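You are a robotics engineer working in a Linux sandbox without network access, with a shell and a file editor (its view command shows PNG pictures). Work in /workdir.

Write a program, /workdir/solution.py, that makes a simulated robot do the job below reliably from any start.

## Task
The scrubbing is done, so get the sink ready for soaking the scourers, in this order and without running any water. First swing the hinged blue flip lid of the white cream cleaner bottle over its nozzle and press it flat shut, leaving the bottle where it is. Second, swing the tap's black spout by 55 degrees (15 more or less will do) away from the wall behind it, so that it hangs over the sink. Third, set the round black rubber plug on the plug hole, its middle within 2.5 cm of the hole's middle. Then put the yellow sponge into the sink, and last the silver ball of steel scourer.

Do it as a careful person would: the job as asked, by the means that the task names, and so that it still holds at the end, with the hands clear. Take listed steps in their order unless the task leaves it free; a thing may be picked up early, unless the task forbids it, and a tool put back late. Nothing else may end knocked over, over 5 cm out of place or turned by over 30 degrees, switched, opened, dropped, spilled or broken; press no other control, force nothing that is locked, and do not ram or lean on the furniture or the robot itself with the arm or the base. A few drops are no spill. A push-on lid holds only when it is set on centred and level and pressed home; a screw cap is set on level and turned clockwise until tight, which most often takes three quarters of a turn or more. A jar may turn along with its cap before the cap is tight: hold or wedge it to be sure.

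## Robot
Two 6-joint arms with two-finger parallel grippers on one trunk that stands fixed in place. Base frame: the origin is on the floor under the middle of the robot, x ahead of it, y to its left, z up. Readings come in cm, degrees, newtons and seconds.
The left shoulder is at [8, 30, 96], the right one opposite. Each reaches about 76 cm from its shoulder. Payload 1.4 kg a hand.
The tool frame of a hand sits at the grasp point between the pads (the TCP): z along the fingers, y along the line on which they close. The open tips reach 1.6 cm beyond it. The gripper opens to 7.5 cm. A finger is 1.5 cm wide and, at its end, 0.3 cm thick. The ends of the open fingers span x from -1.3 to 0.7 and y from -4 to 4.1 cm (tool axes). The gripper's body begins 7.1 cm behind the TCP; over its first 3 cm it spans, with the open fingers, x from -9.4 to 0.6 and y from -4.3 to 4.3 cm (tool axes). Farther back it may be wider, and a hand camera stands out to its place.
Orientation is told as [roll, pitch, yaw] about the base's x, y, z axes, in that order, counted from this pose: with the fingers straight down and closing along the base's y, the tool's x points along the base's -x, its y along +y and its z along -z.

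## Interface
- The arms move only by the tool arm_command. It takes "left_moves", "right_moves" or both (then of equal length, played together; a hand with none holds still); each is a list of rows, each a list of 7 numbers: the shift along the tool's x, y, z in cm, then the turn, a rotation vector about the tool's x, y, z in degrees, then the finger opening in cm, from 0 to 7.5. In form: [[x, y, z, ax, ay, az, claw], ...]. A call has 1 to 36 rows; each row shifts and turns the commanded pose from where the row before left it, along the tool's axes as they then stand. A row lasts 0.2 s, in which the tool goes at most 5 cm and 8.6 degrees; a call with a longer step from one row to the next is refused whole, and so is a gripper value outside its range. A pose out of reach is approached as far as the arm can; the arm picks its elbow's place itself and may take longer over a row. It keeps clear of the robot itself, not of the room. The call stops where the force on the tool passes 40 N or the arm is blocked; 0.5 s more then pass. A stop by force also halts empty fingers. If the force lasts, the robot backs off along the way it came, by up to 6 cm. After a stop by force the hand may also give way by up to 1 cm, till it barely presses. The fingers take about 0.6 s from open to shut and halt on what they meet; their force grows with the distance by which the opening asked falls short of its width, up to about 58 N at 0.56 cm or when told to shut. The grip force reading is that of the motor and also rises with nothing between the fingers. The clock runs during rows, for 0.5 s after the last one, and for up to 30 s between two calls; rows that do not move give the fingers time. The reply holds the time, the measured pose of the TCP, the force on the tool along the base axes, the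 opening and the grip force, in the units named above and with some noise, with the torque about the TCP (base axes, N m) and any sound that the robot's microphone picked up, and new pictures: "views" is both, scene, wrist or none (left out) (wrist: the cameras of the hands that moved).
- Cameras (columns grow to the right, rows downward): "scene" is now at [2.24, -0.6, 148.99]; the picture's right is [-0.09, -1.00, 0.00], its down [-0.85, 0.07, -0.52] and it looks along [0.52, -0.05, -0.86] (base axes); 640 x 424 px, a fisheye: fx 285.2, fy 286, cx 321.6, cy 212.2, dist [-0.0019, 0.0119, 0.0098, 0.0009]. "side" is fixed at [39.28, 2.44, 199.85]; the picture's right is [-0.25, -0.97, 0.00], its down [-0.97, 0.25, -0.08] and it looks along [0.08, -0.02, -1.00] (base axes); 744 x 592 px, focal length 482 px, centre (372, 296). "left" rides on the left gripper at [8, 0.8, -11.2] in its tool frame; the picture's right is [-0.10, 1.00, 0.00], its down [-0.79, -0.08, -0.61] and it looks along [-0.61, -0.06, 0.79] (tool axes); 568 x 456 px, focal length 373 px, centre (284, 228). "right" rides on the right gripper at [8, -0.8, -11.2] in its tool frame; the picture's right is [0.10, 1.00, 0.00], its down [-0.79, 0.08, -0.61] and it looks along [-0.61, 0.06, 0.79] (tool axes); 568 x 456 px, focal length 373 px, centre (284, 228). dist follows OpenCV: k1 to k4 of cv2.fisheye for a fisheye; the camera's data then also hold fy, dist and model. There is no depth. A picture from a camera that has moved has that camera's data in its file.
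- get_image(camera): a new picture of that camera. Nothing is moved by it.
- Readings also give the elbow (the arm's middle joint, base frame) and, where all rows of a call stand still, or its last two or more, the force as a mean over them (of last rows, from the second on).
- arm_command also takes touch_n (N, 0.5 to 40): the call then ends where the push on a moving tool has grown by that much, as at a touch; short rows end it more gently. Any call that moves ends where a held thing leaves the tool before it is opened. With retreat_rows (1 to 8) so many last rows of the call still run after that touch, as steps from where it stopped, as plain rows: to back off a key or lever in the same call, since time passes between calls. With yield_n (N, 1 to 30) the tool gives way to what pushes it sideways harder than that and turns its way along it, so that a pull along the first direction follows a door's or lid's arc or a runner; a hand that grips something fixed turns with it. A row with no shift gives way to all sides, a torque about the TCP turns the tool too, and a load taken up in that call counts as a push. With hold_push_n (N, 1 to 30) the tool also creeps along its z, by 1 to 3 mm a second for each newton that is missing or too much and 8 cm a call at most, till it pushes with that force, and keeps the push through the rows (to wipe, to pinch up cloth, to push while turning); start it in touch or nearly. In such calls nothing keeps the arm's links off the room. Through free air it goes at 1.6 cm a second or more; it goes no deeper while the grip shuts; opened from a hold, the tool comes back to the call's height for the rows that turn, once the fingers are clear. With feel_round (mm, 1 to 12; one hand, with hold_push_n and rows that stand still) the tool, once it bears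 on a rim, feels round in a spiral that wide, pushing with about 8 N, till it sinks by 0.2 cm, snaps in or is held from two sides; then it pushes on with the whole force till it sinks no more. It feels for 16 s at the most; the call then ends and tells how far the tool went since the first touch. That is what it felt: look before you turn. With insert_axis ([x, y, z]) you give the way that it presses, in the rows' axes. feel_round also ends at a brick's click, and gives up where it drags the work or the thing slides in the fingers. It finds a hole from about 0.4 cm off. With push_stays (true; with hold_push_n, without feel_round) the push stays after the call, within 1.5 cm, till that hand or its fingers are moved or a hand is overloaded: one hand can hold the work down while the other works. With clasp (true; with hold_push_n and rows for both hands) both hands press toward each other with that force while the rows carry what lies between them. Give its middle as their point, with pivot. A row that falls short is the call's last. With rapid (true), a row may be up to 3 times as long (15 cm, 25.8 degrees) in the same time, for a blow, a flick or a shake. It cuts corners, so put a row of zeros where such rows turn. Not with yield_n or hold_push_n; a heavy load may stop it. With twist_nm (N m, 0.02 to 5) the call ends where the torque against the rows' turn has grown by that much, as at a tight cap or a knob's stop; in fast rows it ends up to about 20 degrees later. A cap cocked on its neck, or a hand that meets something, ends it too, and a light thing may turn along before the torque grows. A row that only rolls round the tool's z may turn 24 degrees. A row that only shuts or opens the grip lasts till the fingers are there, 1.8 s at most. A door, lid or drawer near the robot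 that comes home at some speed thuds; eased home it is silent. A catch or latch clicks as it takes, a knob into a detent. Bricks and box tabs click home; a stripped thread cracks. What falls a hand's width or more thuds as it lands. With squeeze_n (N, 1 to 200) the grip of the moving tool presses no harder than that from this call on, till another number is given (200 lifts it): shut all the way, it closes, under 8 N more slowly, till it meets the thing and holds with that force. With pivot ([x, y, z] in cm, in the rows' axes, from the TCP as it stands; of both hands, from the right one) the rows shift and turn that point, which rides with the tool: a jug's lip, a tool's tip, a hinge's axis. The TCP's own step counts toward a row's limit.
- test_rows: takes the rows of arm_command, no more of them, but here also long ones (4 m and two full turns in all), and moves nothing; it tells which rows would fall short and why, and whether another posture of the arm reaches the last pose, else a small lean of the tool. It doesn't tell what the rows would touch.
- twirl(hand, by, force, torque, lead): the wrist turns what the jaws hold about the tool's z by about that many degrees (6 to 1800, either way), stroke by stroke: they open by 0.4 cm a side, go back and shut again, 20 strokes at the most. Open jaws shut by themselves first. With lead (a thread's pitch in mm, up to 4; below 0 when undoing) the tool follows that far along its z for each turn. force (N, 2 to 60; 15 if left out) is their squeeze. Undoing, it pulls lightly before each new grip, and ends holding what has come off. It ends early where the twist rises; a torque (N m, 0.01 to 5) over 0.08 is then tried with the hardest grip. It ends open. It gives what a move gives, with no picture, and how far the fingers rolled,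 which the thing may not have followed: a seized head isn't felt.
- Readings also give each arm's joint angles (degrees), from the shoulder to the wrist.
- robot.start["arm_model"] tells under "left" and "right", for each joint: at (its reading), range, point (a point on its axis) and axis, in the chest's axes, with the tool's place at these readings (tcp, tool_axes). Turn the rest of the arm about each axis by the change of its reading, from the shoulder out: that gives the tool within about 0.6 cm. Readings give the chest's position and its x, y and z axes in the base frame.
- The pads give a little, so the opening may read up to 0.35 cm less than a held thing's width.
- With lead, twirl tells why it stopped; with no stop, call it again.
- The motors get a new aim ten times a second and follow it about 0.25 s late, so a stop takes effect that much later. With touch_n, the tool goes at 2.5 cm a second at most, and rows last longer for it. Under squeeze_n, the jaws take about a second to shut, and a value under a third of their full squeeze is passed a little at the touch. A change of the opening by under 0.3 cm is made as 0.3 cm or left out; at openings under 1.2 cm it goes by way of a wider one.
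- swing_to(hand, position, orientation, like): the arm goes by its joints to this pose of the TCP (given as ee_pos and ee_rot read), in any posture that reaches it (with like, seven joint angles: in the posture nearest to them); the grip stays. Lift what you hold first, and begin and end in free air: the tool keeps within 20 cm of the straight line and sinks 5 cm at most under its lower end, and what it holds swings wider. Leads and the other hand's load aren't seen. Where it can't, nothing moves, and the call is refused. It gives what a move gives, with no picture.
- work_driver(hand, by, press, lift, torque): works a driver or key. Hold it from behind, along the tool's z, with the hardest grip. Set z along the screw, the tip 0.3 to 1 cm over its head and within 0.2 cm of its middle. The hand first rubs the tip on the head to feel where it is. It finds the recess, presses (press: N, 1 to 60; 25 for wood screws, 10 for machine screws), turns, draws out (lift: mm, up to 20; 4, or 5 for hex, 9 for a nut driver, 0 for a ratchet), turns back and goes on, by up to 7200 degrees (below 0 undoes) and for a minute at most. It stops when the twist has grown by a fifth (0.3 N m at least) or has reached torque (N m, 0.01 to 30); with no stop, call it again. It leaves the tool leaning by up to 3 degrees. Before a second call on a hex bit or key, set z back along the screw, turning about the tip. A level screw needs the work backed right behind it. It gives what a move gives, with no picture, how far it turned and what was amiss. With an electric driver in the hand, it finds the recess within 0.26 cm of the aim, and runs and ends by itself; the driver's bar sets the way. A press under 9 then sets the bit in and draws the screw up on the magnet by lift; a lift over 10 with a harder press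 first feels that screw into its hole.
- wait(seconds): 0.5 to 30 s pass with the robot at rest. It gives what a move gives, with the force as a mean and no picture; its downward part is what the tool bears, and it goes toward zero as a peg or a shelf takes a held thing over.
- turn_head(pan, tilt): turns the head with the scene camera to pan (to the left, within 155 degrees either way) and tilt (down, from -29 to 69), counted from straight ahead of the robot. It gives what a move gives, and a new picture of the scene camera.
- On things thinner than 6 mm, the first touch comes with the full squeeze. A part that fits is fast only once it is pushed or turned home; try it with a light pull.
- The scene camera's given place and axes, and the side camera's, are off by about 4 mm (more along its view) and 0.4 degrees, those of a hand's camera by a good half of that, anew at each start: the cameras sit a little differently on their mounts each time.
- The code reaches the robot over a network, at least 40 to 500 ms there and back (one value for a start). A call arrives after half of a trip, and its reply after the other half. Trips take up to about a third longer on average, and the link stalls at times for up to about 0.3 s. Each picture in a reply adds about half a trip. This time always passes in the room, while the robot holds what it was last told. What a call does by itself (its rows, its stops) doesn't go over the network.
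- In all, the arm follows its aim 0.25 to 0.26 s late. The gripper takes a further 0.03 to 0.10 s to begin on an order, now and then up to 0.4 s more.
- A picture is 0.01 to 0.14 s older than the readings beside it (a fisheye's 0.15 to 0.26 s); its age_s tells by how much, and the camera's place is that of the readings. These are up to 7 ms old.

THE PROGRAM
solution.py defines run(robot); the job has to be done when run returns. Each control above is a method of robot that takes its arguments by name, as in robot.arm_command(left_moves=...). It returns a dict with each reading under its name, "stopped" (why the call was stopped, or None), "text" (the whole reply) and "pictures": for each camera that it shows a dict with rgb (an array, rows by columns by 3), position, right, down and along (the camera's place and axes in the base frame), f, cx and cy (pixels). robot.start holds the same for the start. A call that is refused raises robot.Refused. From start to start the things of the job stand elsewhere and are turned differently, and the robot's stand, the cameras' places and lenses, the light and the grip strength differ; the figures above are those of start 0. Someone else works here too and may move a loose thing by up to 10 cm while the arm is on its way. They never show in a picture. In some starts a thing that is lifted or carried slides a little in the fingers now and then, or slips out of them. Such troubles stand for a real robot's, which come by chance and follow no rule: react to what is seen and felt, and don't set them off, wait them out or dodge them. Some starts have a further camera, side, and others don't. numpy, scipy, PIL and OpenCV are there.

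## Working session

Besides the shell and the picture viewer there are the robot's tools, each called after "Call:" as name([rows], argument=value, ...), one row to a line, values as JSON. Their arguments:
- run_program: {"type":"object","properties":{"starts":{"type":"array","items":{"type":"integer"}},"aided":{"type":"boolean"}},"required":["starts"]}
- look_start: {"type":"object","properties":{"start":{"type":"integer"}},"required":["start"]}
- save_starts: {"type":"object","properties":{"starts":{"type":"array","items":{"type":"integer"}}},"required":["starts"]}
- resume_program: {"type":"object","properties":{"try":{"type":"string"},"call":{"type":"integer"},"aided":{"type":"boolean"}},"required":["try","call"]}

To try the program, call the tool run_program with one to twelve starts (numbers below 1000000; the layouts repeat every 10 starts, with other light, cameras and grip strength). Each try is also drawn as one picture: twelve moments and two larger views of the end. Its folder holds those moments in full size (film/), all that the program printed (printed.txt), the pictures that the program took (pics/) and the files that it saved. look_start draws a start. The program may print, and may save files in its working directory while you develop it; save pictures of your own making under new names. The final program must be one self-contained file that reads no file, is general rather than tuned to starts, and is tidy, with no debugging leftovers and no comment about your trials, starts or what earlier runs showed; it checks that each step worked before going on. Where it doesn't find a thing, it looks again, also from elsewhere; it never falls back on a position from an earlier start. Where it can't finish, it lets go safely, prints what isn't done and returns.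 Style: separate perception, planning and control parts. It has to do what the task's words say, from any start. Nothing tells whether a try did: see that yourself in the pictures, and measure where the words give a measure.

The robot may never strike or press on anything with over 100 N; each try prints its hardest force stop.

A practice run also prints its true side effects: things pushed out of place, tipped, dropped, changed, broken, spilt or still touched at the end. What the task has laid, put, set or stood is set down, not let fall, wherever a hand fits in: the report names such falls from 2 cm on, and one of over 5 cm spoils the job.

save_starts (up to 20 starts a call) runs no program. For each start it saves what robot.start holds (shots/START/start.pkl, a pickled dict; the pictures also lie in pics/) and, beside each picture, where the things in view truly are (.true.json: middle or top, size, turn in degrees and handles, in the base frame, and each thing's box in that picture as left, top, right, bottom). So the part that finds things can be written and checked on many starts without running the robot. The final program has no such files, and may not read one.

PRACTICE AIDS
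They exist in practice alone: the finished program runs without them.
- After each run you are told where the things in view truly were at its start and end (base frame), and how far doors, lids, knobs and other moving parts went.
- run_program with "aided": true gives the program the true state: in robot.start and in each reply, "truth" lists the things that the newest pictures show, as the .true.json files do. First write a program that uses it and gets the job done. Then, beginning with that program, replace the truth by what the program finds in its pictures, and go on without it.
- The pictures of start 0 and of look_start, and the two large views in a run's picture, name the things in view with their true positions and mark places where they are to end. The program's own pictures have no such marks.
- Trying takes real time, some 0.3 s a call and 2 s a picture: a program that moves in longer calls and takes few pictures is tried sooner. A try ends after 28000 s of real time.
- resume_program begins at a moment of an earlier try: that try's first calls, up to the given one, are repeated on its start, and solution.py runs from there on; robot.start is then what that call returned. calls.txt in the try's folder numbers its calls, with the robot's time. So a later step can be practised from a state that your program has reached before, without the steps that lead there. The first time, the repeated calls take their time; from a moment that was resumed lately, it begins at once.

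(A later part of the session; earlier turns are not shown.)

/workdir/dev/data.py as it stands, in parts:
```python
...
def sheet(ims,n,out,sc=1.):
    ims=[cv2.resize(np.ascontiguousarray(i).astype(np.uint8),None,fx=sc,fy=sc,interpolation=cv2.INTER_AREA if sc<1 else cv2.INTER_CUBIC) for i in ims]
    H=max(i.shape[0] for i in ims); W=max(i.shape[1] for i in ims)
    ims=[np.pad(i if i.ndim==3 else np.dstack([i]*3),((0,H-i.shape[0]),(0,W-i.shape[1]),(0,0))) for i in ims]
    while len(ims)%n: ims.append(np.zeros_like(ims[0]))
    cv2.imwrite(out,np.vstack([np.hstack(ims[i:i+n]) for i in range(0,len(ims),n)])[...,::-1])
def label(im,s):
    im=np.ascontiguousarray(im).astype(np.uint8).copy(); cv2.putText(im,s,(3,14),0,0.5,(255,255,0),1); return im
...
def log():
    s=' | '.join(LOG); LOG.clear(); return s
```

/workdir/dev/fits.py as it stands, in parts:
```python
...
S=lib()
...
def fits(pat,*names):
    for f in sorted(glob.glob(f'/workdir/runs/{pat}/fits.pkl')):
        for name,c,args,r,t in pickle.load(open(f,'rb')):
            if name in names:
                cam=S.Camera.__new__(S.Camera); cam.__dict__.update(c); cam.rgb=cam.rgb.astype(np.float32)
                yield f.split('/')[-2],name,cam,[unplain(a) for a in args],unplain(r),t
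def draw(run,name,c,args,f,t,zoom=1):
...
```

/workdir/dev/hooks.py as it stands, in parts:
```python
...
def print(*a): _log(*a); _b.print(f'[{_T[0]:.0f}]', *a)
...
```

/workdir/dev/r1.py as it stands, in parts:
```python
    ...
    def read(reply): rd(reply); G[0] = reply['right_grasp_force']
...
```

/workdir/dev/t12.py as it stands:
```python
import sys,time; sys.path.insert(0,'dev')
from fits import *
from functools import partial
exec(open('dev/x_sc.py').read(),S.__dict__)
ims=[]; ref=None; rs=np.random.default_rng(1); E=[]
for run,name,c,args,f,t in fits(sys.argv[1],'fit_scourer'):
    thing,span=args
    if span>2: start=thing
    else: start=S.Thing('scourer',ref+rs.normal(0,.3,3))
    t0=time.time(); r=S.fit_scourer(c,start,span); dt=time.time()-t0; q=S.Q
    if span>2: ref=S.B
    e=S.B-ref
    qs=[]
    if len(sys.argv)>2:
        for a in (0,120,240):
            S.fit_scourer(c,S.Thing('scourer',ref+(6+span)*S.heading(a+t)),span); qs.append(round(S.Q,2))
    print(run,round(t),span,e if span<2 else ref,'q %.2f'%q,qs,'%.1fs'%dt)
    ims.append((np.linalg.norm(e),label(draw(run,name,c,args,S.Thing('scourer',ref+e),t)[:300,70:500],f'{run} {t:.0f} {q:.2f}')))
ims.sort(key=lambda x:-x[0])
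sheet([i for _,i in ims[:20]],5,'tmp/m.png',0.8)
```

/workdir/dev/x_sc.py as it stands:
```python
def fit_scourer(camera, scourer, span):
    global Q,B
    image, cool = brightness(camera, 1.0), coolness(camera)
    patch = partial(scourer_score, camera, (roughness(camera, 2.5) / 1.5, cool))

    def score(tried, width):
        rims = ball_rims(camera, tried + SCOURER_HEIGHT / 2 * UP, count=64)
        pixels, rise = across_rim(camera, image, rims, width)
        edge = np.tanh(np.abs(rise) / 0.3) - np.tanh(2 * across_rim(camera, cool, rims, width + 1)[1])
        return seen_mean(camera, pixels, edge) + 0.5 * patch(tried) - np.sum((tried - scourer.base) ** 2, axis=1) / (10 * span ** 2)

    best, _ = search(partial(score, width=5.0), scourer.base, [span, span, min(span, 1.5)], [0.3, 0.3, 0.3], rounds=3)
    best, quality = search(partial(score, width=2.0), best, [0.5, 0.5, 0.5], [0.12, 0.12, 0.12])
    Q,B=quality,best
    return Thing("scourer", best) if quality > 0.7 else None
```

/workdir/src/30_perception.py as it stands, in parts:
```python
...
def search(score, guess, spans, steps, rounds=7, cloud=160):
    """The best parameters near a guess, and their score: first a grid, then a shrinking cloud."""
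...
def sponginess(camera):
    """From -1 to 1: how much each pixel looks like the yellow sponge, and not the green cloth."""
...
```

View /workdir/tmp/m.png

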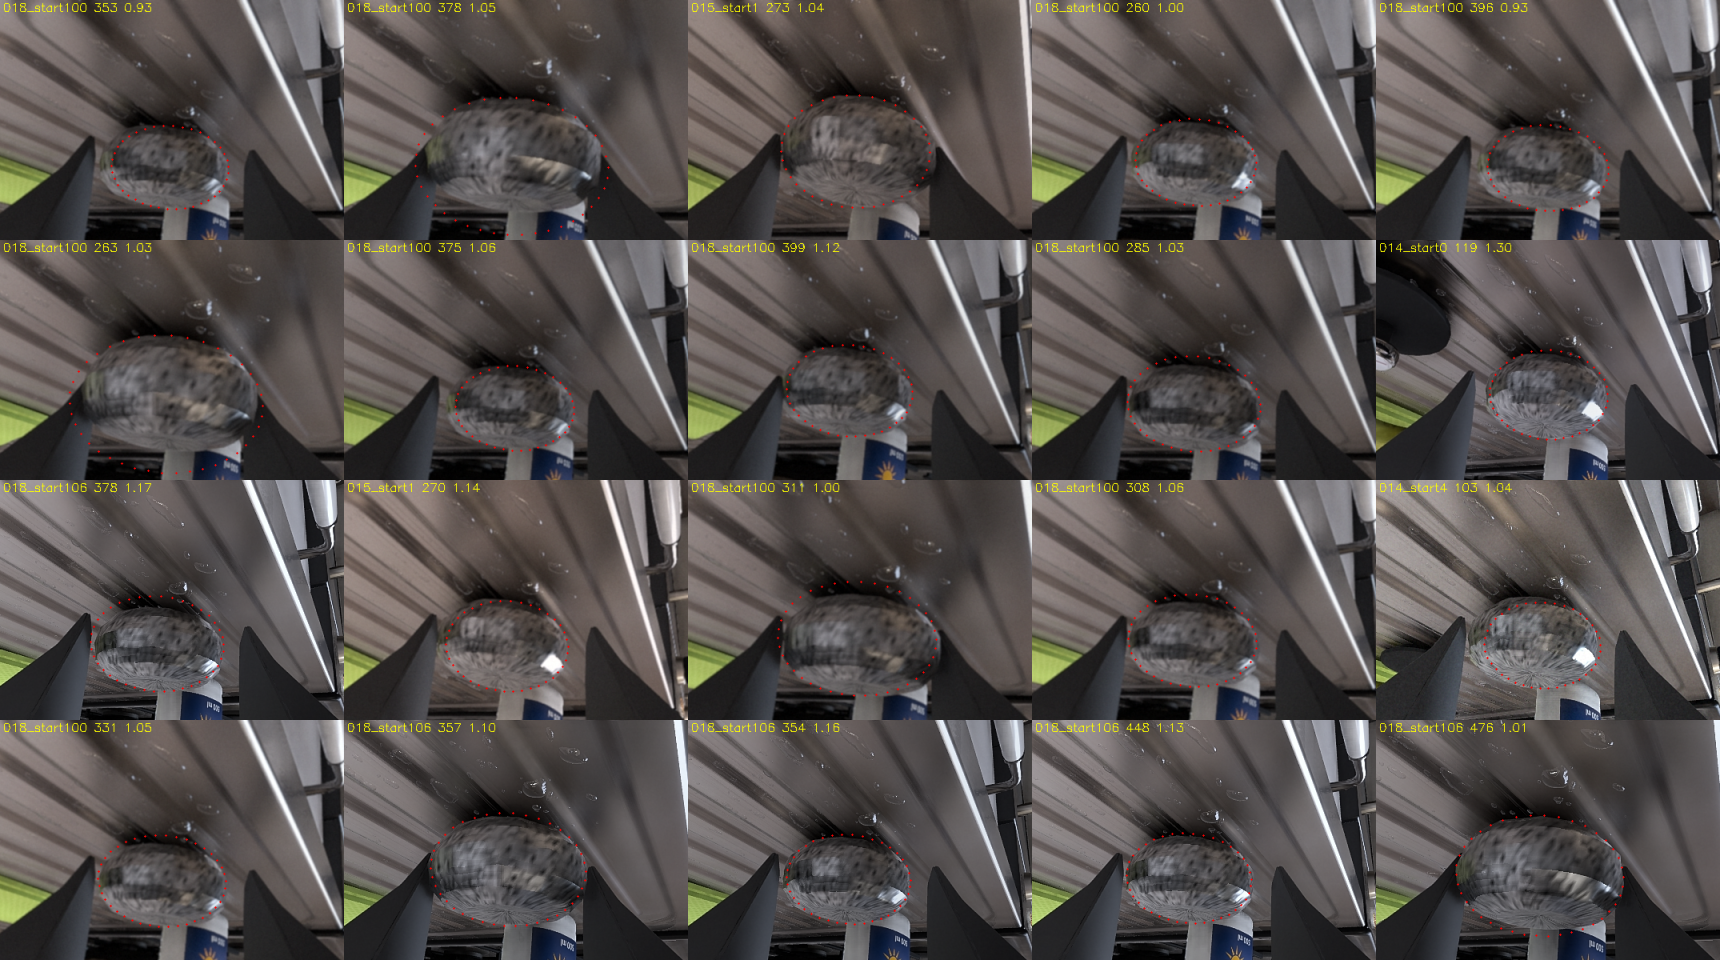

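```bash
cd /workdir && sed -i 's|/ (10 \* span \*\* 2)|/ span ** 3.5|' dev/x_sc.py && sed -i 's/ref+rs.normal(0,.3,3)/ref+rs.normal(0,.1,3)/' dev/t12.py && OMP_NUM_THREADS=1 python dev/t12.py '01[4-8]*' x | awk '{$1=substr($1,10); print}' | paste - - | cut -c1-170
```

```text
0 115 3.0 [37.94 9.64 84.97] q 1.55 [0.22, 0.28, 0.51] 0.9s	0 119 1.5 [-0.04 -0.38 0.15] q 1.25 [0.23, 0.11, 0.42] 0.5s
3 77 3.0 [41.73 6.98 87.26] q 1.46 [0.64, 0.59, 1.02] 0.8s	3 80 1.5 [-0.21 -0.08 -0.19] q 1.44 [0.36, 0.18, 0.59] 0.3s
4 99 3.0 [37.81 10.93 85.91] q 1.54 [0.92, 0.47, 1.03] 0.7s	4 103 1.5 [-0.33 -0.38 -0.05] q 1.11 [0.29, 0.25, 0.65] 0.3s
1 267 3.0 [37.47 15.11 85.27] q 1.48 [0.28, 0.31, 0.59] 1.1s	1 270 1.5 [ 0.21 -0.32 0.11] q 1.12 [0.35, 0.19, 0.58] 0.6s
1 273 1.5 [0.06 0.13 0.09] q 0.93 [0.35, 0.05, 0.25] 0.7s	3 245 3.0 [42.73 6.61 86.82] q 1.53 [0.4, 0.45, 0.29] 1.1s
3 248 1.5 [-0.01 0.07 -0.16] q 1.35 [0.3, 0.11, 0.12] 0.7s	3 252 1.5 [ 0.05 -0.24 -0.22] q 1.33 [0.44, 0.09, 0.36] 0.5s
100 257 3.0 [38.08 9.79 85.02] q 1.31 [0.34, 0.28, 0.61] 1.3s	100 260 1.5 [ 0.24 0.37 -0.13] q 1.10 [0.37, 0.29, 0.26] 0.7s
100 263 1.5 [-0.09 -0.1 0.14] q 0.90 [0.26, 0.58, 0.06] 0.7s	100 282 3.0 [37.55 9.83 84.98] q 1.37 [0.31, 0.4, 0.64] 1.3s
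100 285 1.5 [ 0.28 -0.27 0.02] q 0.93 [0.49, 0.49, 0.25] 0.6s	100 288 1.5 [ 0.32 -0.29 0.13] q 1.14 [0.55, 0.15, 0.28] 0.6s
100 305 3.0 [37.49 9.65 85.16] q 1.39 [0.63, 0.75, 0.42] 1.0s	100 308 1.5 [ 0.41 -0.5 -0.08] q 0.99 [0.2, 0.56, 0.44] 0.4s
100 311 1.5 [ 0.3 -0.54 -0.01] q 0.93 [0.11, 0.38, 0.2] 0.5s	100 328 3.0 [37.29 9.39 85.22] q 1.39 [0.67, 0.74, 0.48] 1.1s
100 331 1.5 [ 0.56 -0.28 -0.15] q 0.98 [0.15, 1.0, 0.47] 0.6s	100 334 1.5 [-0.03 0.12 -0.05] q 0.93 [0.15, 0.67, 0.4] 0.5s
100 350 3.0 [37.26 8.97 85.31] q 1.43 [0.56, 0.33, 0.41] 1.0s	100 353 1.5 [ 0.19 -0.12 -0.15] q 0.82 [0.26, 0.47, 0.2] 0.4s
100 356 1.5 [ 0.33 0.09 -0.1 ] q 1.23 [0.25, 0.15, 0.22] 0.6s	100 372 3.0 [37.46 9.58 85.16] q 1.39 [0.41, 0.61, 0.46] 1.0s
100 375 1.5 [ 0.46 0.21 -0.11] q 0.97 [0.41, 0.4, 0.24] 0.6s	100 378 1.5 [-0.3 0.16 0.16] q 0.88 [0.47, 0.03, 0.24] 0.5s
100 393 3.0 [36.94 9.2 85.24] q 1.38 [0.42, 0.72, 0.4] 1.1s	100 396 1.5 [ 0.45 -0.01 -0.08] q 0.80 [0.43, 0.19, 0.46] 0.6s
100 399 1.5 [ 0.24 0.04 -0.02] q 1.13 [0.38, 0.33, 0.42] 0.6s	100 415 3.0 [37.19 9.6 85.03] q 1.28 [0.75, 0.43, 0.5] 1.1s
100 418 1.5 [ 0.34 0.15 -0.01] q 0.96 [0.24, 0.39, 0.34] 0.6s	100 421 1.5 [ 0.22 0.21 -0.13] q 1.10 [0.32, 0.4, 0.36] 0.7s
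106 328 3.0 [37.72 15.95 86.1 ] q 1.40 [0.65, 1.05, 0.58] 1.3s	106 330 1.5 [-0.1 0.24 -0.16] q 1.18 [0.35, 0.58, 0.23] 0.7s
106 333 1.5 [-0.01 -0.03 0.03] q 1.09 [0.28, 0.61, 0.3] 0.7s	106 352 3.0 [37.56 15.94 86.16] q 1.50 [0.57, 0.8, 0.32] 1.2s
106 354 1.5 [ 0.15 -0.12 0.02] q 1.13 [0.4, 0.31, 0.11] 0.6s	106 357 1.5 [ 0.12 -0.47 0.05] q 1.08 [0.35, 0.13, 0.32] 0.7s
106 375 3.0 [37.45 15.93 86.26] q 1.44 [0.36, 0.66, 0.41] 1.2s	106 378 1.5 [ 0.12 0.05 -0.01] q 1.11 [0.38, 0.21, 0.22] 0.6s
106 382 1.5 [ 0.14 -0.43 0.1 ] q 1.19 [0.4, 0.26, 0.23] 0.6s	106 398 3.0 [37.23 15.56 86.44] q 1.58 [0.31, 0.59, 0.6] 1.1s
106 402 1.5 [ 0.4 -0.18 -0.15] q 1.16 [0.36, 0.35, 0.65] 0.6s	106 404 1.5 [ 0.28 -0.1 -0.16] q 1.01 [0.21, 0.25, 0.37] 0.6s
106 422 3.0 [37.23 15.51 86.44] q 1.57 [0.6, 0.5, 0.64] 1.0s	106 425 1.5 [ 0.42 -0.11 -0.13] q 1.16 [0.45, 0.41, 0.58] 0.6s
106 428 1.5 [ 0.21 -0.21 -0.03] q 1.09 [0.54, 0.14, 0.42] 0.6s	106 445 3.0 [37.21 15.56 86.43] q 1.56 [1.02, 0.58, 0.71] 1.0s
106 448 1.5 [ 0.28 -0.22 -0.08] q 1.14 [0.67, 0.41, 0.17] 0.6s	106 451 1.5 [ 0.24 -0.22 -0. ] q 1.07 [0.79, 0.31, 0.19] 0.7s
106 470 3.0 [37.27 15.33 86.46] q 1.55 [0.91, 0.4, 0.58] 1.2s	106 473 1.5 [ 0.14 -0.09 -0.1 ] q 1.18 [0.5, 0.23, 0.28] 0.6s
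106 476 1.5 [-0.02 0.48 0.11] q 0.97 [0.36, 0.42, 0.27] 0.7s	
```

```bash
cd /workdir && cat > dev/t13.py <<'E'
import sys,time; sys.path.insert(0,'dev')
from fits import *
ims=[]
for run,name,c,args,f,t in fits('018_start100','find_unit'):
    if len(ims) in(0,1,2,3) or f: ims.append(label(c.rgb,str(f and f.drain)))
sheet(ims[:6],3,'tmp/m2.png',1)
E
python dev/t13.py; grep "find_unit\|find_spout\|find_bottle\|fit_nozzle\|plan_" runs/018_start{109,103}/log.txt | cut -c1-170 | uniq | head -30
```

```text
runs/018_start109/log.txt:  [0] find_spout -> [85.26 -0.27  0.  ] yaw -95.6 q=[0.7]
runs/018_start109/log.txt:  [0] find_unit -> [ 62.24 -17.41  71.9 ] yaw -0.7 spout [85.26 -0.27  0.  ] yaw -95.6 q=[0.7]
runs/018_start109/log.txt:  [0] find_bottle -> [ 47.05  27.49 106.6 ] yaw 9 angle 120.0 q=[0.92, 0.77]
runs/018_start109/log.txt:  [16] find_spout -> [85.22 -0.23  0.  ] yaw -96.7 q=[0.7]
runs/018_start109/log.txt:  [16] find_unit -> [ 62.15 -17.29  71.9 ] yaw -0.8 spout [85.22 -0.23  0.  ] yaw -96.7 q=[0.7]
runs/018_start109/log.txt:  [16] find_bottle -> [ 46.8   27.65 106.6 ] yaw 4 angle 120.0 q=[0.94, 0.74]
runs/018_start109/log.txt:  [22] find_bottle -> [ 47.08  27.53 106.6 ] yaw 7 angle 120.0 q=[0.94, 0.73]
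runs/018_start109/log.txt:  [22] plan_lid -> ('left', np.float64(-58.44262031639681), 75) q=[]
runs/018_start109/log.txt:  [70] find_spout -> [85.21 -0.23  0.  ] yaw -96.3 q=[0.7]
runs/018_start109/log.txt:  [70] plan_spout -> None q=[]
runs/018_start109/log.txt:  [70] find_spout -> [85.2  -0.23  0.  ] yaw -96.9 q=[0.7]
runs/018_start109/log.txt:  [70] plan_spout -> None q=[]
runs/018_start109/log.txt:  [70] find_spout -> [85.21 -0.22  0.  ] yaw -96.3 q=[0.7]
runs/018_start109/log.txt:  [70] plan_spout -> None q=[]
runs/018_start109/log.txt:  [70] find_spout -> [85.2  -0.23  0.  ] yaw -96.4 q=[0.7]
runs/018_start109/log.txt:  [70] plan_spout -> None q=[]
runs/018_start109/log.txt:  [70] find_spout -> [85.21 -0.23  0.  ] yaw -96.5 q=[0.7]
runs/018_start109/log.txt:  [70] plan_spout -> None q=[]
runs/018_start109/log.txt:  [70] find_spout -> [85.21 -0.23  0.  ] yaw -97.0 q=[0.7]
runs/018_start109/log.txt:  [70] plan_spout -> None q=[]
runs/018_start109/log.txt:  [70] find_spout -> [85.2  -0.23  0.  ] yaw -96.3 q=[0.7]
runs/018_start109/log.txt:  [70] plan_spout -> None q=[]
runs/018_start109/log.txt:  [70] find_spout -> [85.22 -0.23  0.  ] yaw -96.7 q=[0.7]
runs/018_start109/log.txt:  [70] plan_spout -> None q=[]
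runs/018_start103/log.txt:  [0] find_spout -> [ 86.11 -10.72   0.  ] yaw -99.5 q=[0.62]
runs/018_start103/log.txt:  [0] find_unit -> [ 63.22 -27.87  71.9 ] yaw -0.6 spout [ 86.11 -10.72   0.  ] yaw -99.5 q=[0.62]
runs/018_start103/log.txt:  [0] find_bottle -> [ 46.63  17.15 106.6 ] yaw 2 angle 120.0 q=[0.87, 0.78]
runs/018_start103/log.txt:  [16] find_spout -> [ 85.18 -10.61   0.  ] yaw -96.5 q=[0.63]
runs/018_start103/log.txt:  [16] find_unit -> [ 62.29 -27.95  71.9 ] yaw -0.3 spout [ 85.18 -10.61   0.  ] yaw -96.5 q=[0.63]
runs/018_start103/log.txt:  [16] find_bottle -> [ 46.64  17.11 106.6 ] yaw 2 angle 120.0 q=[0.87, 0.77]
```

View /workdir/tmp/m2.png

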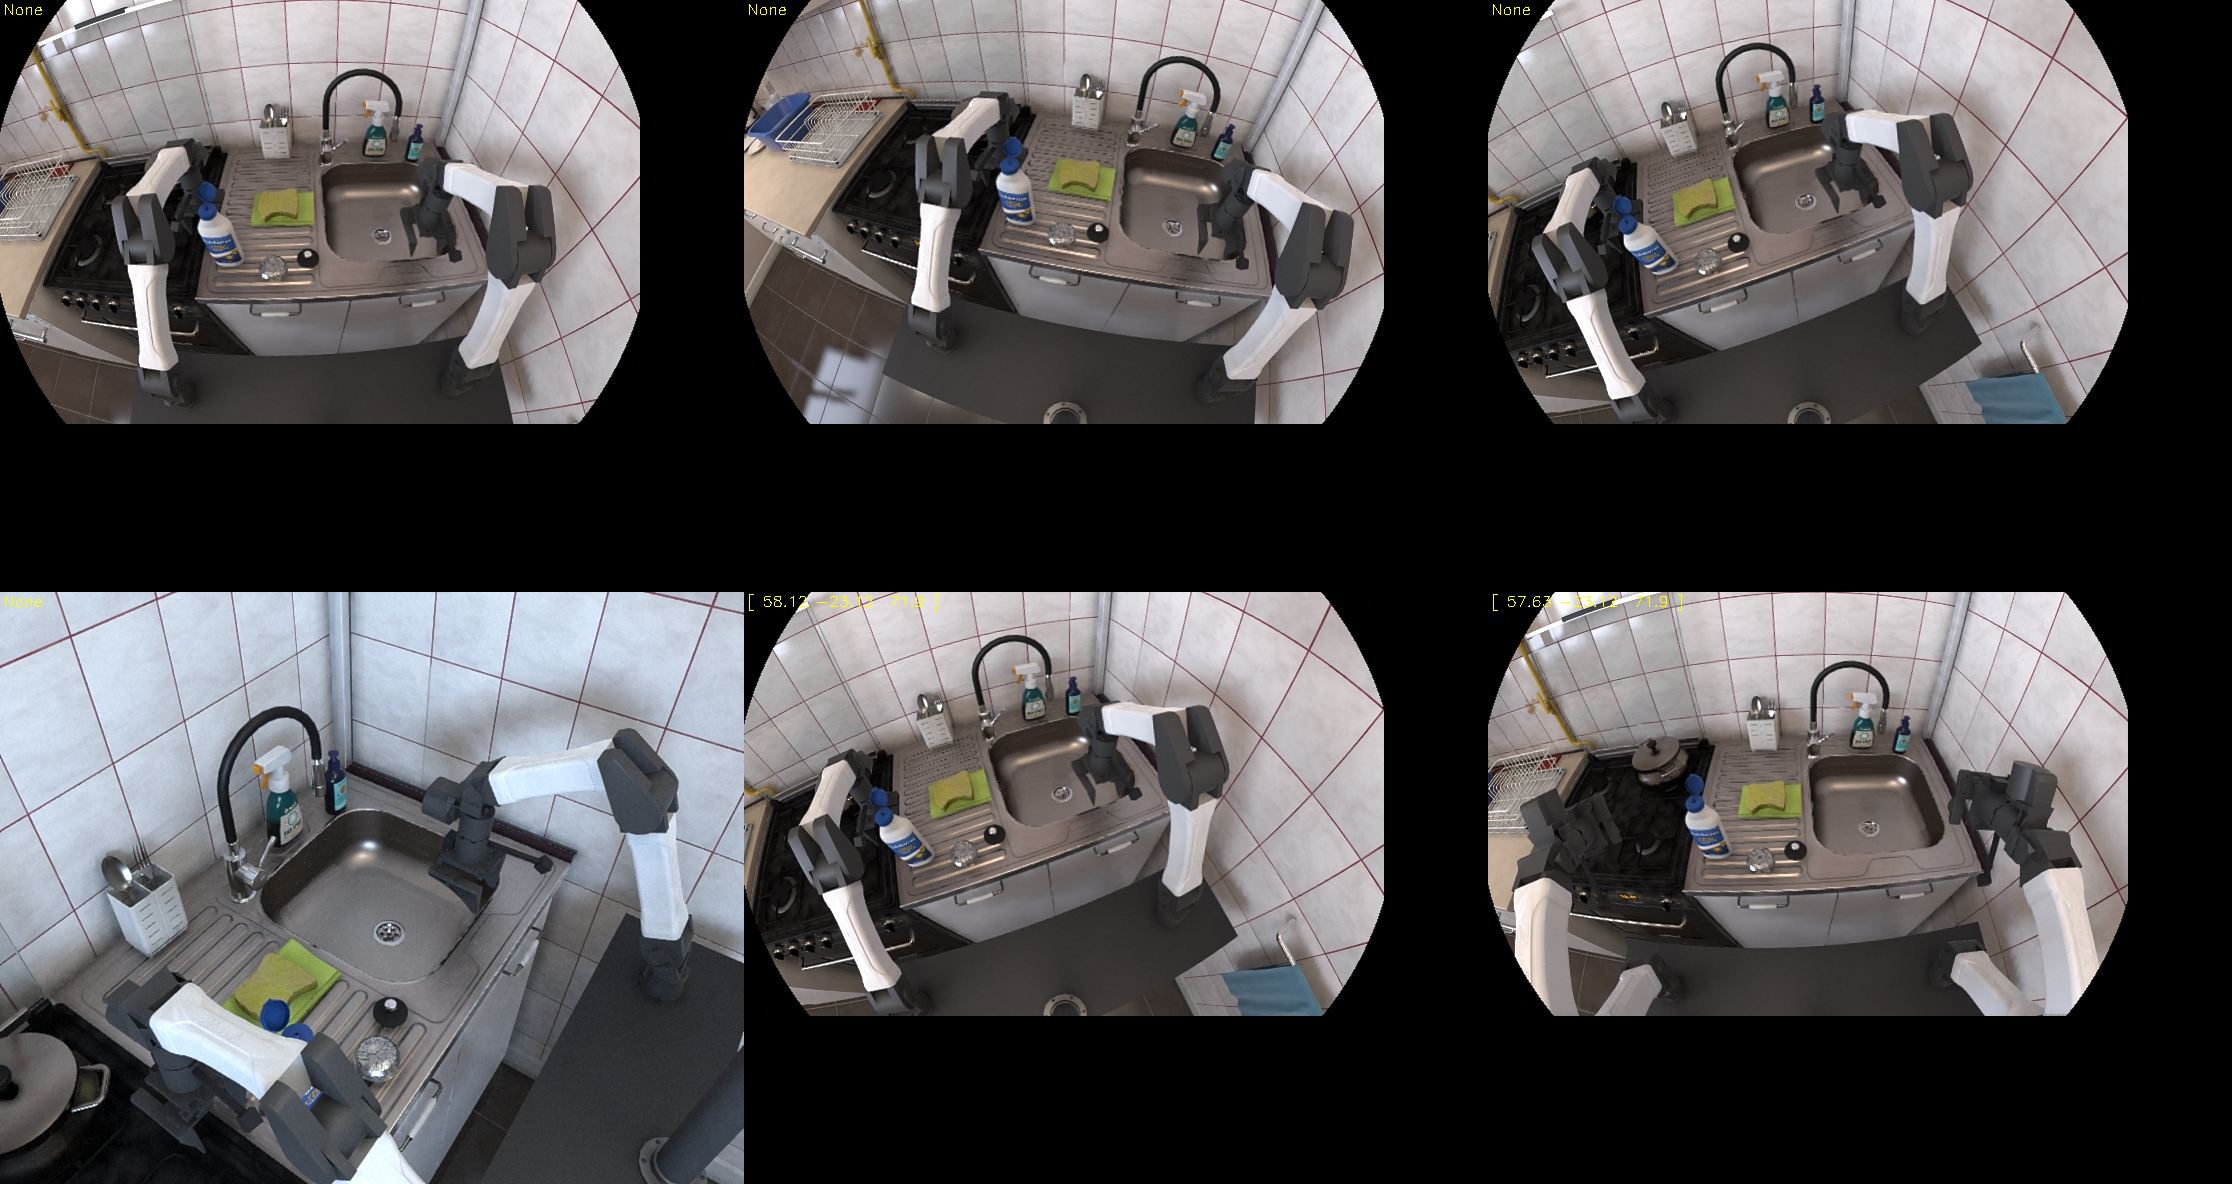

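```bash
cd /workdir && awk -F'[][]' '$2>=140 && $2<=320 || /Starting/' runs/018_start106/log.txt | cut -c1-175 | sed 's/  */ /g' | head -90
```

```text
[140] right [46.34 14.32 94.26 63.63 48. ] short [ 0. 0.06 -0.25] gap 4.99 grip 0.0 F [4.2, 3.1, 1.1] 
 [140] fit_plug -> [47.06 18.46 86.97] yaw 0 q=[0.61, 0.57]
[143] right [45.71 15.66 91.04 64.45 48.2 ] short [-0.01 0.01 -0.17] gap 4.99 grip 0.0 F [1.5, 1.0, 2.1] 
 [143] fit_plug -> [47.15 18.4 87.02] yaw 0 q=[0.66, 0.56]
[146] right [47.04 18.11 90.45 64.28 48.4 ] short [-0.02 0.02 -0.23] gap 4.99 grip 0.1 F [-6.1, -7.0, -1.8] 
 [146] fit_plug -> [47.18 18.31 87.01] yaw 0 q=[0.73, 0.6]
[150] right [47.05 18.13 90.46 64.3 48.4 ] short [-0.03 -0. -0.24] gap 1.64 grip 24.6 F [-3.6, -4.3, 0.3] 
[151] right [47.04 18.13 90.45 64.3 48.4 ] short [-0.02 -0. -0.23] gap 1.64 grip 24.0 F [-3.9, -3.4, 0.9] 
[153] right [46.66 17.1 93.35 63.92 47. ] short [0. 0.31 0.87] gap 0.0 grip 39.5 F [0.6, 2.7, -0.3] stopped in row 8 (right hand): the held thing left the tool; the comman
[156] right [46.57 17.14 93.28 64.09 46.9 ] short [ 0.09 -0.04 0.07] gap 0.0 grip 38.9 F [-1.0, 0.5, 0.2] 
Starting the step anew: stopped in row 8 (right hand): the held thing left the tool; the commanded pose is now the measured one
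[162] right [ 34.56 -34.05 108.21 -8.39 60.4 ] short [ 0.16 0.02 -0.21] gap 0.0 grip 39.6 F [-2.5, 2.0, -3.2] 
 [162] find_plug -> [48.43 18.66 86. ] yaw 0 q=[]
 [162] find_sponge -> [59.47 14.29 86.4 ] yaw -1 q=[0.94, 0.92]
 [162] find_scourer -> [37.64 15.64 86. ] yaw 0 q=[]
 [162] plan_place -> (array([ 57.4 , -18.23, 71.9 ]), 42.88962648445, 45) q=[]
 [162] plan_transfer -> (Grasp(side='right', yaw=63.90178766579802, tilt=48, corner=0), True) q=[]
[166] right [ 34.67 -34.14 108.33 -8.14 60.7 ] short [ 0.05 0.11 -0.33] gap 4.95 grip 0.1 F [-0.9, 1.2, -1.2] 
[173] right [46.26 14.29 94.21 63.65 48. ] short [ 0.08 0.09 -0.2 ] gap 4.95 grip 0.1 F [-6.0, -6.3, -2.0] 
 [173] fit_plug -> [47.03 18.62 86.9 ] yaw 0 q=[0.64, 0.58]
[176] right [45.55 15.85 91.01 64.5 48.1 ] short [ 0.11 -0.02 -0.21] gap 4.95 grip 0.2 F [-1.6, -3.2, 1.2] 
 [176] fit_plug -> [47.2 18.68 86.95] yaw 0 q=[0.66, 0.55]
[179] right [47.03 18.5 90.4 64.45 48.4 ] short [ 0.04 -0.09 -0.25] gap 4.95 grip 0.1 F [-9.6, -10.7, -0.7] 
 [179] fit_plug -> [47.12 18.31 87.04] yaw 0 q=[0.75, 0.62]
[183] right [46.99 18.49 90.4 64.38 48.1 ] short [ 0.08 -0.08 -0.25] gap 1.6 grip 24.3 F [0.1, -0.3, 0.3] 
[184] right [46.99 18.49 90.4 64.38 48.1 ] short [ 0.08 -0.08 -0.25] gap 1.6 grip 24.0 F [-0.5, -0.2, 1.3] 
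[186] right [46.61 17.43 93.21 63.95 46.8 ] short [0.11 0.26 0.94] gap 1.6 grip 24.3 F [9.8, 10.8, 0.1] 
 [186] plan_place -> (array([ 57.4 , -18.23, 71.9 ]), 42.88962648445, 45) q=[]
[194] right [ 56.23 -18.67 79.34 42.25 44.6 ] short [0.18 0.17 0.21] gap 1.48 grip 24.5 F [-0.6, -0.4, 2.2] 
[196] right [ 56.16 -18.71 76.82 42.38 44.5 ] short [0.25 0.21 0.23] gap 1.48 grip 24.8 F [-1.5, 0.6, 1.9] 
[198] right [ 56.18 -18.7 76.29 42.38 44.5 ] short [ 0.23 0.2 -0.09] gap 1.48 grip 24.4 F [-0.6, 0.0, 6.2] 
[199] right [ 56.69 -18.51 75.97 42.81 46. ] short [-0.28 0.01 -0.62] gap 1.44 grip 22.5 F [-1.5, -0.3, 3.6] 
[201] right [ 56.7 -18.47 76.04 42.81 46.1 ] short [-0.29 -0.03 -0.69] gap 5.03 grip 0.1 F [-0.3, -0.5, 0.0] 
[204] right [ 53.15 -21.56 80.13 42.27 44.5 ] short [0.15 0.17 0.26] gap 5.03 grip 0.2 F [4.7, -0.5, -1.4] 
[206] right [ 52.95 -21.62 80.06 42.5 44.41] short [0.35 0.23 0.33] gap 7.45 grip 0.1 F [1.1, 0.7, -2.2] 
[210] right [ 55.21 -20.21 80. 42.95 30.4 ] short [-0.01 -0.06 -0.1 ] gap 7.45 grip 0.1 F [-5.4, -1.5, 0.2] 
 [210] fit_plug -> [ 57.57 -17.57 71.11] yaw 0 q=[0.62, 0.55]
[217] right [ 34.56 -34.11 108.02 -8.28 60.2 ] short [ 0.16 0.08 -0.02] gap 7.45 grip 0.3 F [0.3, 1.6, -1.1] 
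 [217] find_plug -> [ 56.9 -18.53 72.3 ] yaw 0 q=[]
 [217] find_sponge -> [59.55 14.36 86.4 ] yaw -0 q=[0.94, 0.94]
 [217] find_scourer -> [37.64 15.64 86. ] yaw 0 q=[]
 [217] plan_place -> (array([ 68.39, -11.83, 72.3 ]), 46.22593488369479, 45) q=[]
 [217] plan_transfer -> (Grasp(side='right', yaw=np.float64(31.858726266050553), tilt=48, corner=0), True) q=[]
[227] right [52.71 8.19 93.54 32.18 48.2 ] short [ 0.11 -0.11 -0.23] gap 7.45 grip 0.1 F [-6.6, -6.1, -2.0] 
 [227] fit_sponge -> [58.34 14.33 87.1 ] yaw 1 q=[0.93]
[231] right [52.93 8.9 90.05 32.43 48. ] short [ 0.17 -0.03 -0.09] gap 7.45 grip 0.0 F [-5.0, -5.0, 1.8] 
 [231] fit_sponge -> [58.05 14.32 87.26] yaw 2 q=[0.91]
[235] right [55.35 10.22 89.68 31.93 48.3 ] short [-0.1 0.08 -0.27] gap 7.45 grip 0.1 F [-3.5, -2.3, -0.6] 
 [235] fit_sponge -> [58.42 14.13 87.24] yaw 4 q=[0.9]
[242] right [55.75 10.5 90.02 31.73 49.4 ] short [-0.5 -0.2 -0.61] gap 1.56 grip 9.1 F [-2.6, -0.8, 0.5] 
[244] right [55.76 10.5 90.04 31.73 49.4 ] short [-0.51 -0.2 -0.63] gap 1.56 grip 9.5 F [-1.2, -2.1, 2.0] 
[246] right [54.41 9.85 92.85 32.08 47.5 ] short [0.16 0.03 0.56] gap 0.04 grip 47.5 F [6.0, 4.0, -0.6] 
Starting the step anew: the fingers have no firm hold of the sponge
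[252] right [ 34.5 -34.02 108.05 -8.38 60. ] short [ 0.22 -0.01 -0.05] gap 0.0 grip 46.5 F [1.0, 0.9, 1.9] 
 [252] find_plug -> [ 56.9 -18.53 72.3 ] yaw 0 q=[]
 [252] find_sponge -> [ 52.94 -42.15 86.4 ] yaw -18 q=[0.59, 0.59]
 [252] find_scourer -> [38.24 15.64 86. ] yaw 0 q=[]
 [252] plan_place -> (array([ 68.39, -11.83, 72.3 ]), 61.22593488369479, 45) q=[]
 [252] plan_transfer -> (Grasp(side='right', yaw=np.float64(-27.797633892290918), tilt=39, corner=1), True) q=[]
[259] right [ 34.34 -33.99 107.83 -8.17 59.9 ] short [ 0.38 -0.04 0.17] gap 7.49 grip 0.1 F [1.3, 0.8, 2.0] 
[264] right [ 47.39 -36.19 93.87 -27.3 38.9 ] short [0.08 0.07 0.09] gap 7.49 grip 0.1 F [-4.3, 0.2, -2.1] 
 [264] fit_sponge -> [ 42.19 -37.8 85.19] yaw -12 q=[0.94]
[270] right [ 37.76 -32.5 87.25 -27.27 40.6 ] short [-0.58 0.09 -0.55] gap 7.49 grip 0.2 F [4.8, -1.3, 0.8] 
 [270] fit_sponge -> [ 42.86 -37.57 84.95] yaw -11 q=[0.91]
[275] right [ 39.28 -33.01 87.12 -27.59 37.6 ] short [ 1. -0.5 -0.48] gap 7.49 grip 0.0 F [-10.4, 6.7, 10.5] 
[278] right [ 39.01 -32.89 87.03 -27.11 35.51] short [ 2.07 -1.12 -0.86] gap 7.49 grip 0.0 F [-18.5, 12.0, 19.7] 
 [278] fit_sponge -> [ 42.87 -37.92 84.81] yaw -15 q=[0.91]
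[284] right [ 39.52 -33.74 87.09 -27.25 36.55] short [ 1.56 -0.27 -0.92] gap 2.96 grip 6.2 F [-13.7, 6.2, 15.6] 
[286] right [ 40.07 -33.9 87.13 -27.36 37.72] short [ 1.01 -0.11 -0.96] gap 1.25 grip 8.9 F [-14.3, 4.3, 15.1] 
[287] right [ 40.07 -33.9 87.13 -27.36 37.72] short [ 1.01 -0.11 -0.96] gap 1.25 grip 9.0 F [-11.3, 4.8, 14.2] 
[290] right [ 40.25 -33.47 90.1 -27.3 38.8 ] short [ 0.12 -0.17 0.07] gap 1.05 grip 9.9 F [1.0, -1.7, -3.6] 
 [290] plan_place -> (array([ 68.39, -11.83, 72.3 ]), 61.22593488369479, 45) q=[]
[298] right [ 63.81 -14.8 78.81 60.84 44.9 ] short [ 0.12 0.1 -0.14] gap 1.05 grip 9.6 F [-4.1, -0.1, 1.9] 
[300] right [ 63.74 -14.86 76.19 60.85 44.7 ] short [ 0.19 0.16 -0.02] gap 1.05 grip 10.1 F [0.0, 0.0, 1.2] 
[302] right [ 63.69 -14.87 75.26 60.79 44.6 ] short [0.24 0.17 0.06] gap 1.05 grip 10.0 F [-2.3, -0.1, 2.4] 
[303] right [ 63.66 -14.9 74.5 60.89 44.6 ] short [ 0.27 0.2 -0.03] gap 1.05 grip 9.9 F [-3.9, -0.5, 3.0] 
[305] right [ 63.81 -14.86 74.47 61.13 44.9 ] short [0.12 0.16 0. ] gap 7.49 grip 0.1 F [-1.2, -0.2, 1.6] 
[308] right [ 61.57 -18.57 78.95 60.63 44.31] short [0.32 0.15 0.56] gap 7.49 grip 0.1 F [0.9, 0.7, -0.9] 
[315] right [ 34.53 -34. 108.03 -8.3 60.2 ] short [ 0.19 -0.03 -0.03] gap 7.49 grip 0.1 F [3.0, 2.0, 5.0] 
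 [315] find_plug -> [ 56.9 -18.53 72.3 ] yaw 0 q=[]
 [315] find_sponge -> [ 69.9 -10.89 72.7 ] yaw 69 q=[0.93, 0.9]
 [315] find_scourer -> [37.64 15.64 86. ] yaw 0 q=[]
 [315] find_plug -> [ 56.9 -18.53 72.3 ] yaw 0 q=[]
 [315] find_sponge -> [ 69.94 -10.9 72.7 ] yaw 69 q=[0.92, 0.89]
 [315] find_scourer -> [37.64 15.64 86. ] yaw 0 q=[]
 [315] plan_place -> (array([ 64.41, -26.72, 72.3 ]), 3.2078648459621375, 35) q=[]
 [315] plan_transfer -> (Grasp(side='right', yaw=55.26167727850662, tilt=36, corner=0), True) q=[]
Starting the step anew: the scourer is no longer between the fingers
Starting the step anew: the scourer is no longer between the fingers
Starting the step anew: the scourer is no longer between the fingers
```

```bash
cd /workdir && python - <<'E'
import sys; sys.path.insert(0,'dev')
from fits import *
ims=[label(draw(*x)[:424],f'{x[1]} {x[5]:.0f}') for x in fits('018_start106','fit_sponge','find_sponge') if 220<x[5]<280]
sheet(ims,4,'tmp/m.png',0.85)
E
ls runs/018_start106/film; grep -n "" runs/018_start106/calls.txt | sed -n 95,108p | cut -c1-150
```

```text
00_0s.png
01_14s.png
02_44s.png
03_100s.png
04_163s.png
05_217s.png
06_315s.png
07_365s.png
08_412s.png
09_484s.png
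10_514s.png
11_520s.png
95:95 231.2 s get_image
96:96 234.8 s arm_command
97:97 235.0 s get_image
98:98 242.2 s arm_command
99:99 243.5 s arm_command
100:100 245.8 s arm_command
101:101 252.4 s arm_command
102:102 252.7 s get_image
103:103 259.3 s arm_command
104:104 263.7 s arm_command
105:105 263.9 s get_image
106:106 270.3 s arm_command
107:107 270.5 s get_image
108:108 275.1 s arm_command
```

View /workdir/tmp/m.png

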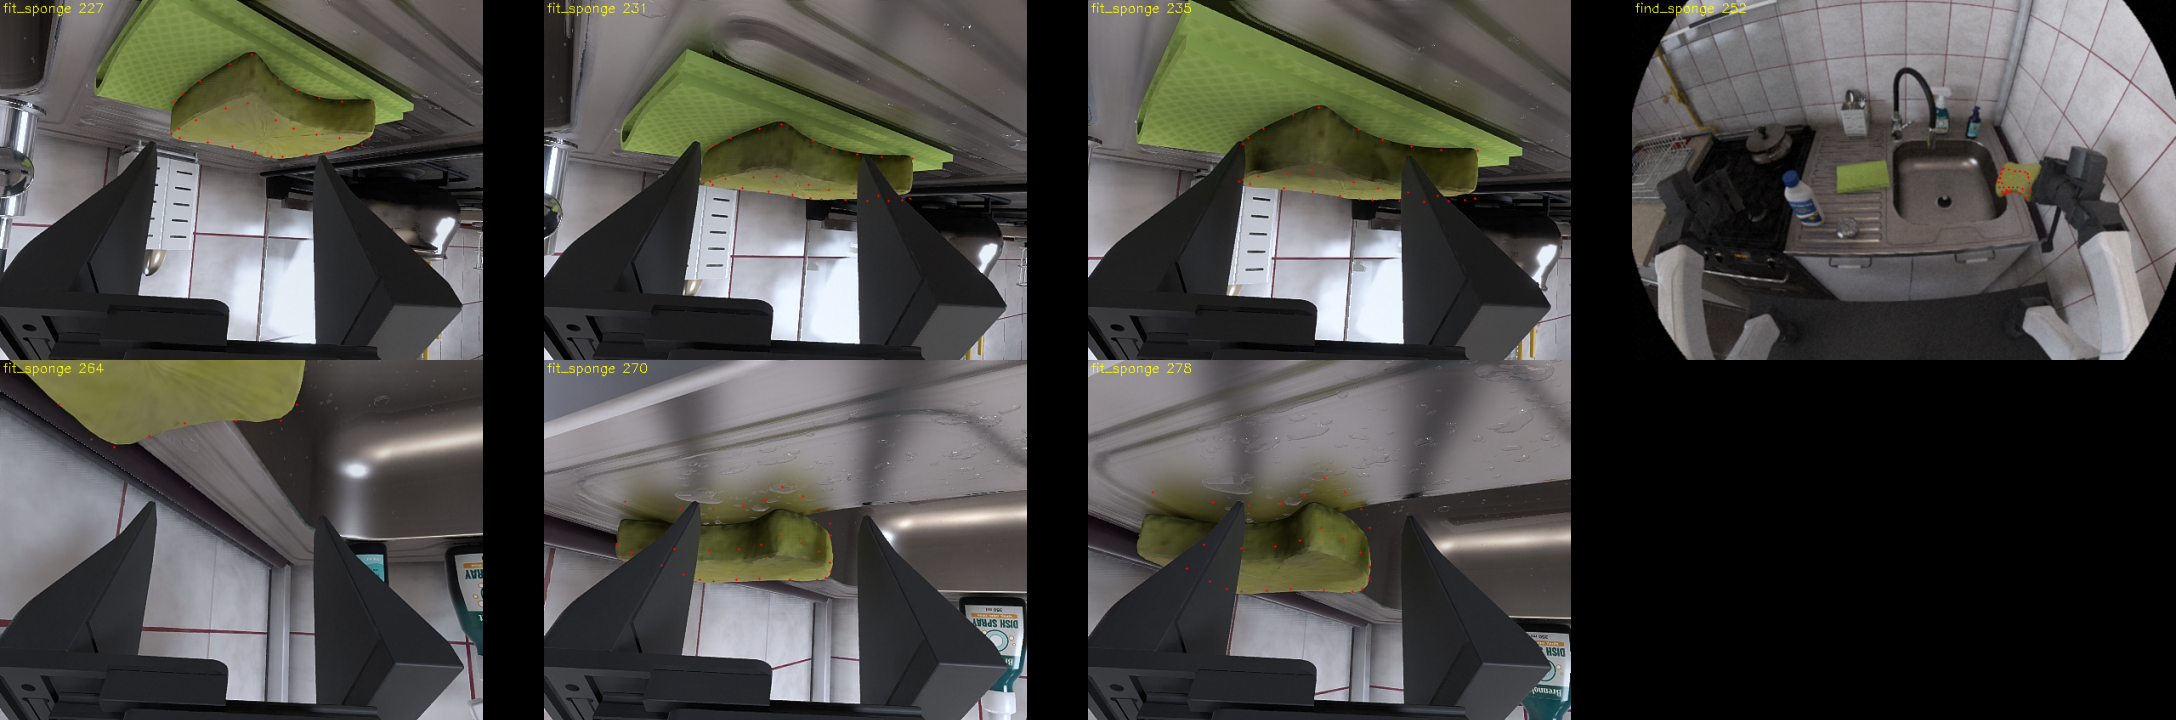

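```bash
cd /workdir && python - <<'E'
import sys; sys.path.insert(0,'dev')
from fits import *
ims=[]
X=[x for x in fits('018_start106','fit_sponge') if x[5]>225][1:]
X=[X[0],X[3],X[4]]+[x for x in fits('018_start100','fit_sponge')][1:2]
for x in X:
    c=x[2]; rgb=cv2.GaussianBlur(c.rgb,(0,0),.8)+4
    y=np.log(rgb[...,1]/rgb[...,2])
    ims+= [c.rgb[:300], (S.sponginess(c)[:300]+1)*127, cv2.applyColorMap(np.uint8(np.clip(y[:300]/1.6,0,1)*255),cv2.COLORMAP_JET)[...,::-1]]
sheet(ims,3,'tmp/m.png',0.9)
E
grep -h "right\|left" runs/018_start10[06]/log.txt | grep -B1 "fit_" -c; python - <<'E'
import re,glob
for f in sorted(glob.glob('/workdir/runs/018*/log.txt')):
    L=open(f).read().split('\n')
    for i,l in enumerate(L):
        if re.search('fit_(plug|sponge|scourer)',l) and re.search(r'gap [0-4]\.\d+ grip',L[i+1] if i+1<len(L) else ''): print(f[14:26],l.split()[1],re.sub(' +',' ',L[i-1])[:100],'|',re.search('gap \S+',L[i+1])[0],re.search('gap \S+',L[i+3])[0],re.search('gap \S+',L[i+4]+' gap -')[0])
E
```

```text
0
018_start100 fit_plug [158] right [41.2 0.48 88.64 40.95 30. ] short [-0.06 -0.03 -0.06] gap 5.0 grip 0.0 F [-4.0, -3.8, - | gap 1.78 gap 1.78 gap -
018_start100 fit_sponge [209] right [55.98 4.3 88.45 30.43 42.2 ] short [-0.03 0.11 -0.17] gap 7.49 grip 0.1 F [-11.6, -8.4, | gap 1.89 gap 1.44 gap -
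018_start106 fit_plug [140] right [46.34 14.32 94.26 63.63 48. ] short [ 0. 0.06 -0.25] gap 4.99 grip 0.0 F [4.2, 3.1, 1.1 | gap 4.99 gap 4.99 gap -
018_start106 fit_plug [143] right [45.71 15.66 91.04 64.45 48.2 ] short [-0.01 0.01 -0.17] gap 4.99 grip 0.0 F [1.5, 1.0,  | gap 4.99 gap 1.64 gap 1.64
018_start106 fit_plug [146] right [47.04 18.11 90.45 64.28 48.4 ] short [-0.02 0.02 -0.23] gap 4.99 grip 0.1 F [-6.1, -7.0 | gap 1.64 gap 0.0 gap 0.0
018_start106 fit_plug [173] right [46.26 14.29 94.21 63.65 48. ] short [ 0.08 0.09 -0.2 ] gap 4.95 grip 0.1 F [-6.0, -6.3, | gap 4.95 gap 4.95 gap -
018_start106 fit_plug [176] right [45.55 15.85 91.01 64.5 48.1 ] short [ 0.11 -0.02 -0.21] gap 4.95 grip 0.2 F [-1.6, -3.2 | gap 4.95 gap 1.6 gap 1.6
018_start106 fit_plug [179] right [47.03 18.5 90.4 64.45 48.4 ] short [ 0.04 -0.09 -0.25] gap 4.95 grip 0.1 F [-9.6, -10.7 | gap 1.6 gap 1.6 gap -
018_start106 fit_sponge [235] right [55.35 10.22 89.68 31.93 48.3 ] short [-0.1 0.08 -0.27] gap 7.45 grip 0.1 F [-3.5, -2.3, | gap 1.56 gap 0.04 gap -
018_start106 fit_sponge [278] right [ 39.01 -32.89 87.03 -27.11 35.51] short [ 2.07 -1.12 -0.86] gap 7.49 grip 0.0 F [-18.5, | gap 2.96 gap 1.25 gap 1.05
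018_start106 fit_scourer [476] right [37.41 16.4 88.46 55.4 36.2 ] short [ 0.19 -0.05 0.03] gap 7.49 grip 0.1 F [-5.3, -8.7,  | gap 3.9 gap 3.9 gap -<stdin>:5: SyntaxWarning: invalid escape sequence '\S'
<stdin>:5: SyntaxWarning: invalid escape sequence '\S'
<stdin>:5: SyntaxWarning: invalid escape sequence '\S'
```

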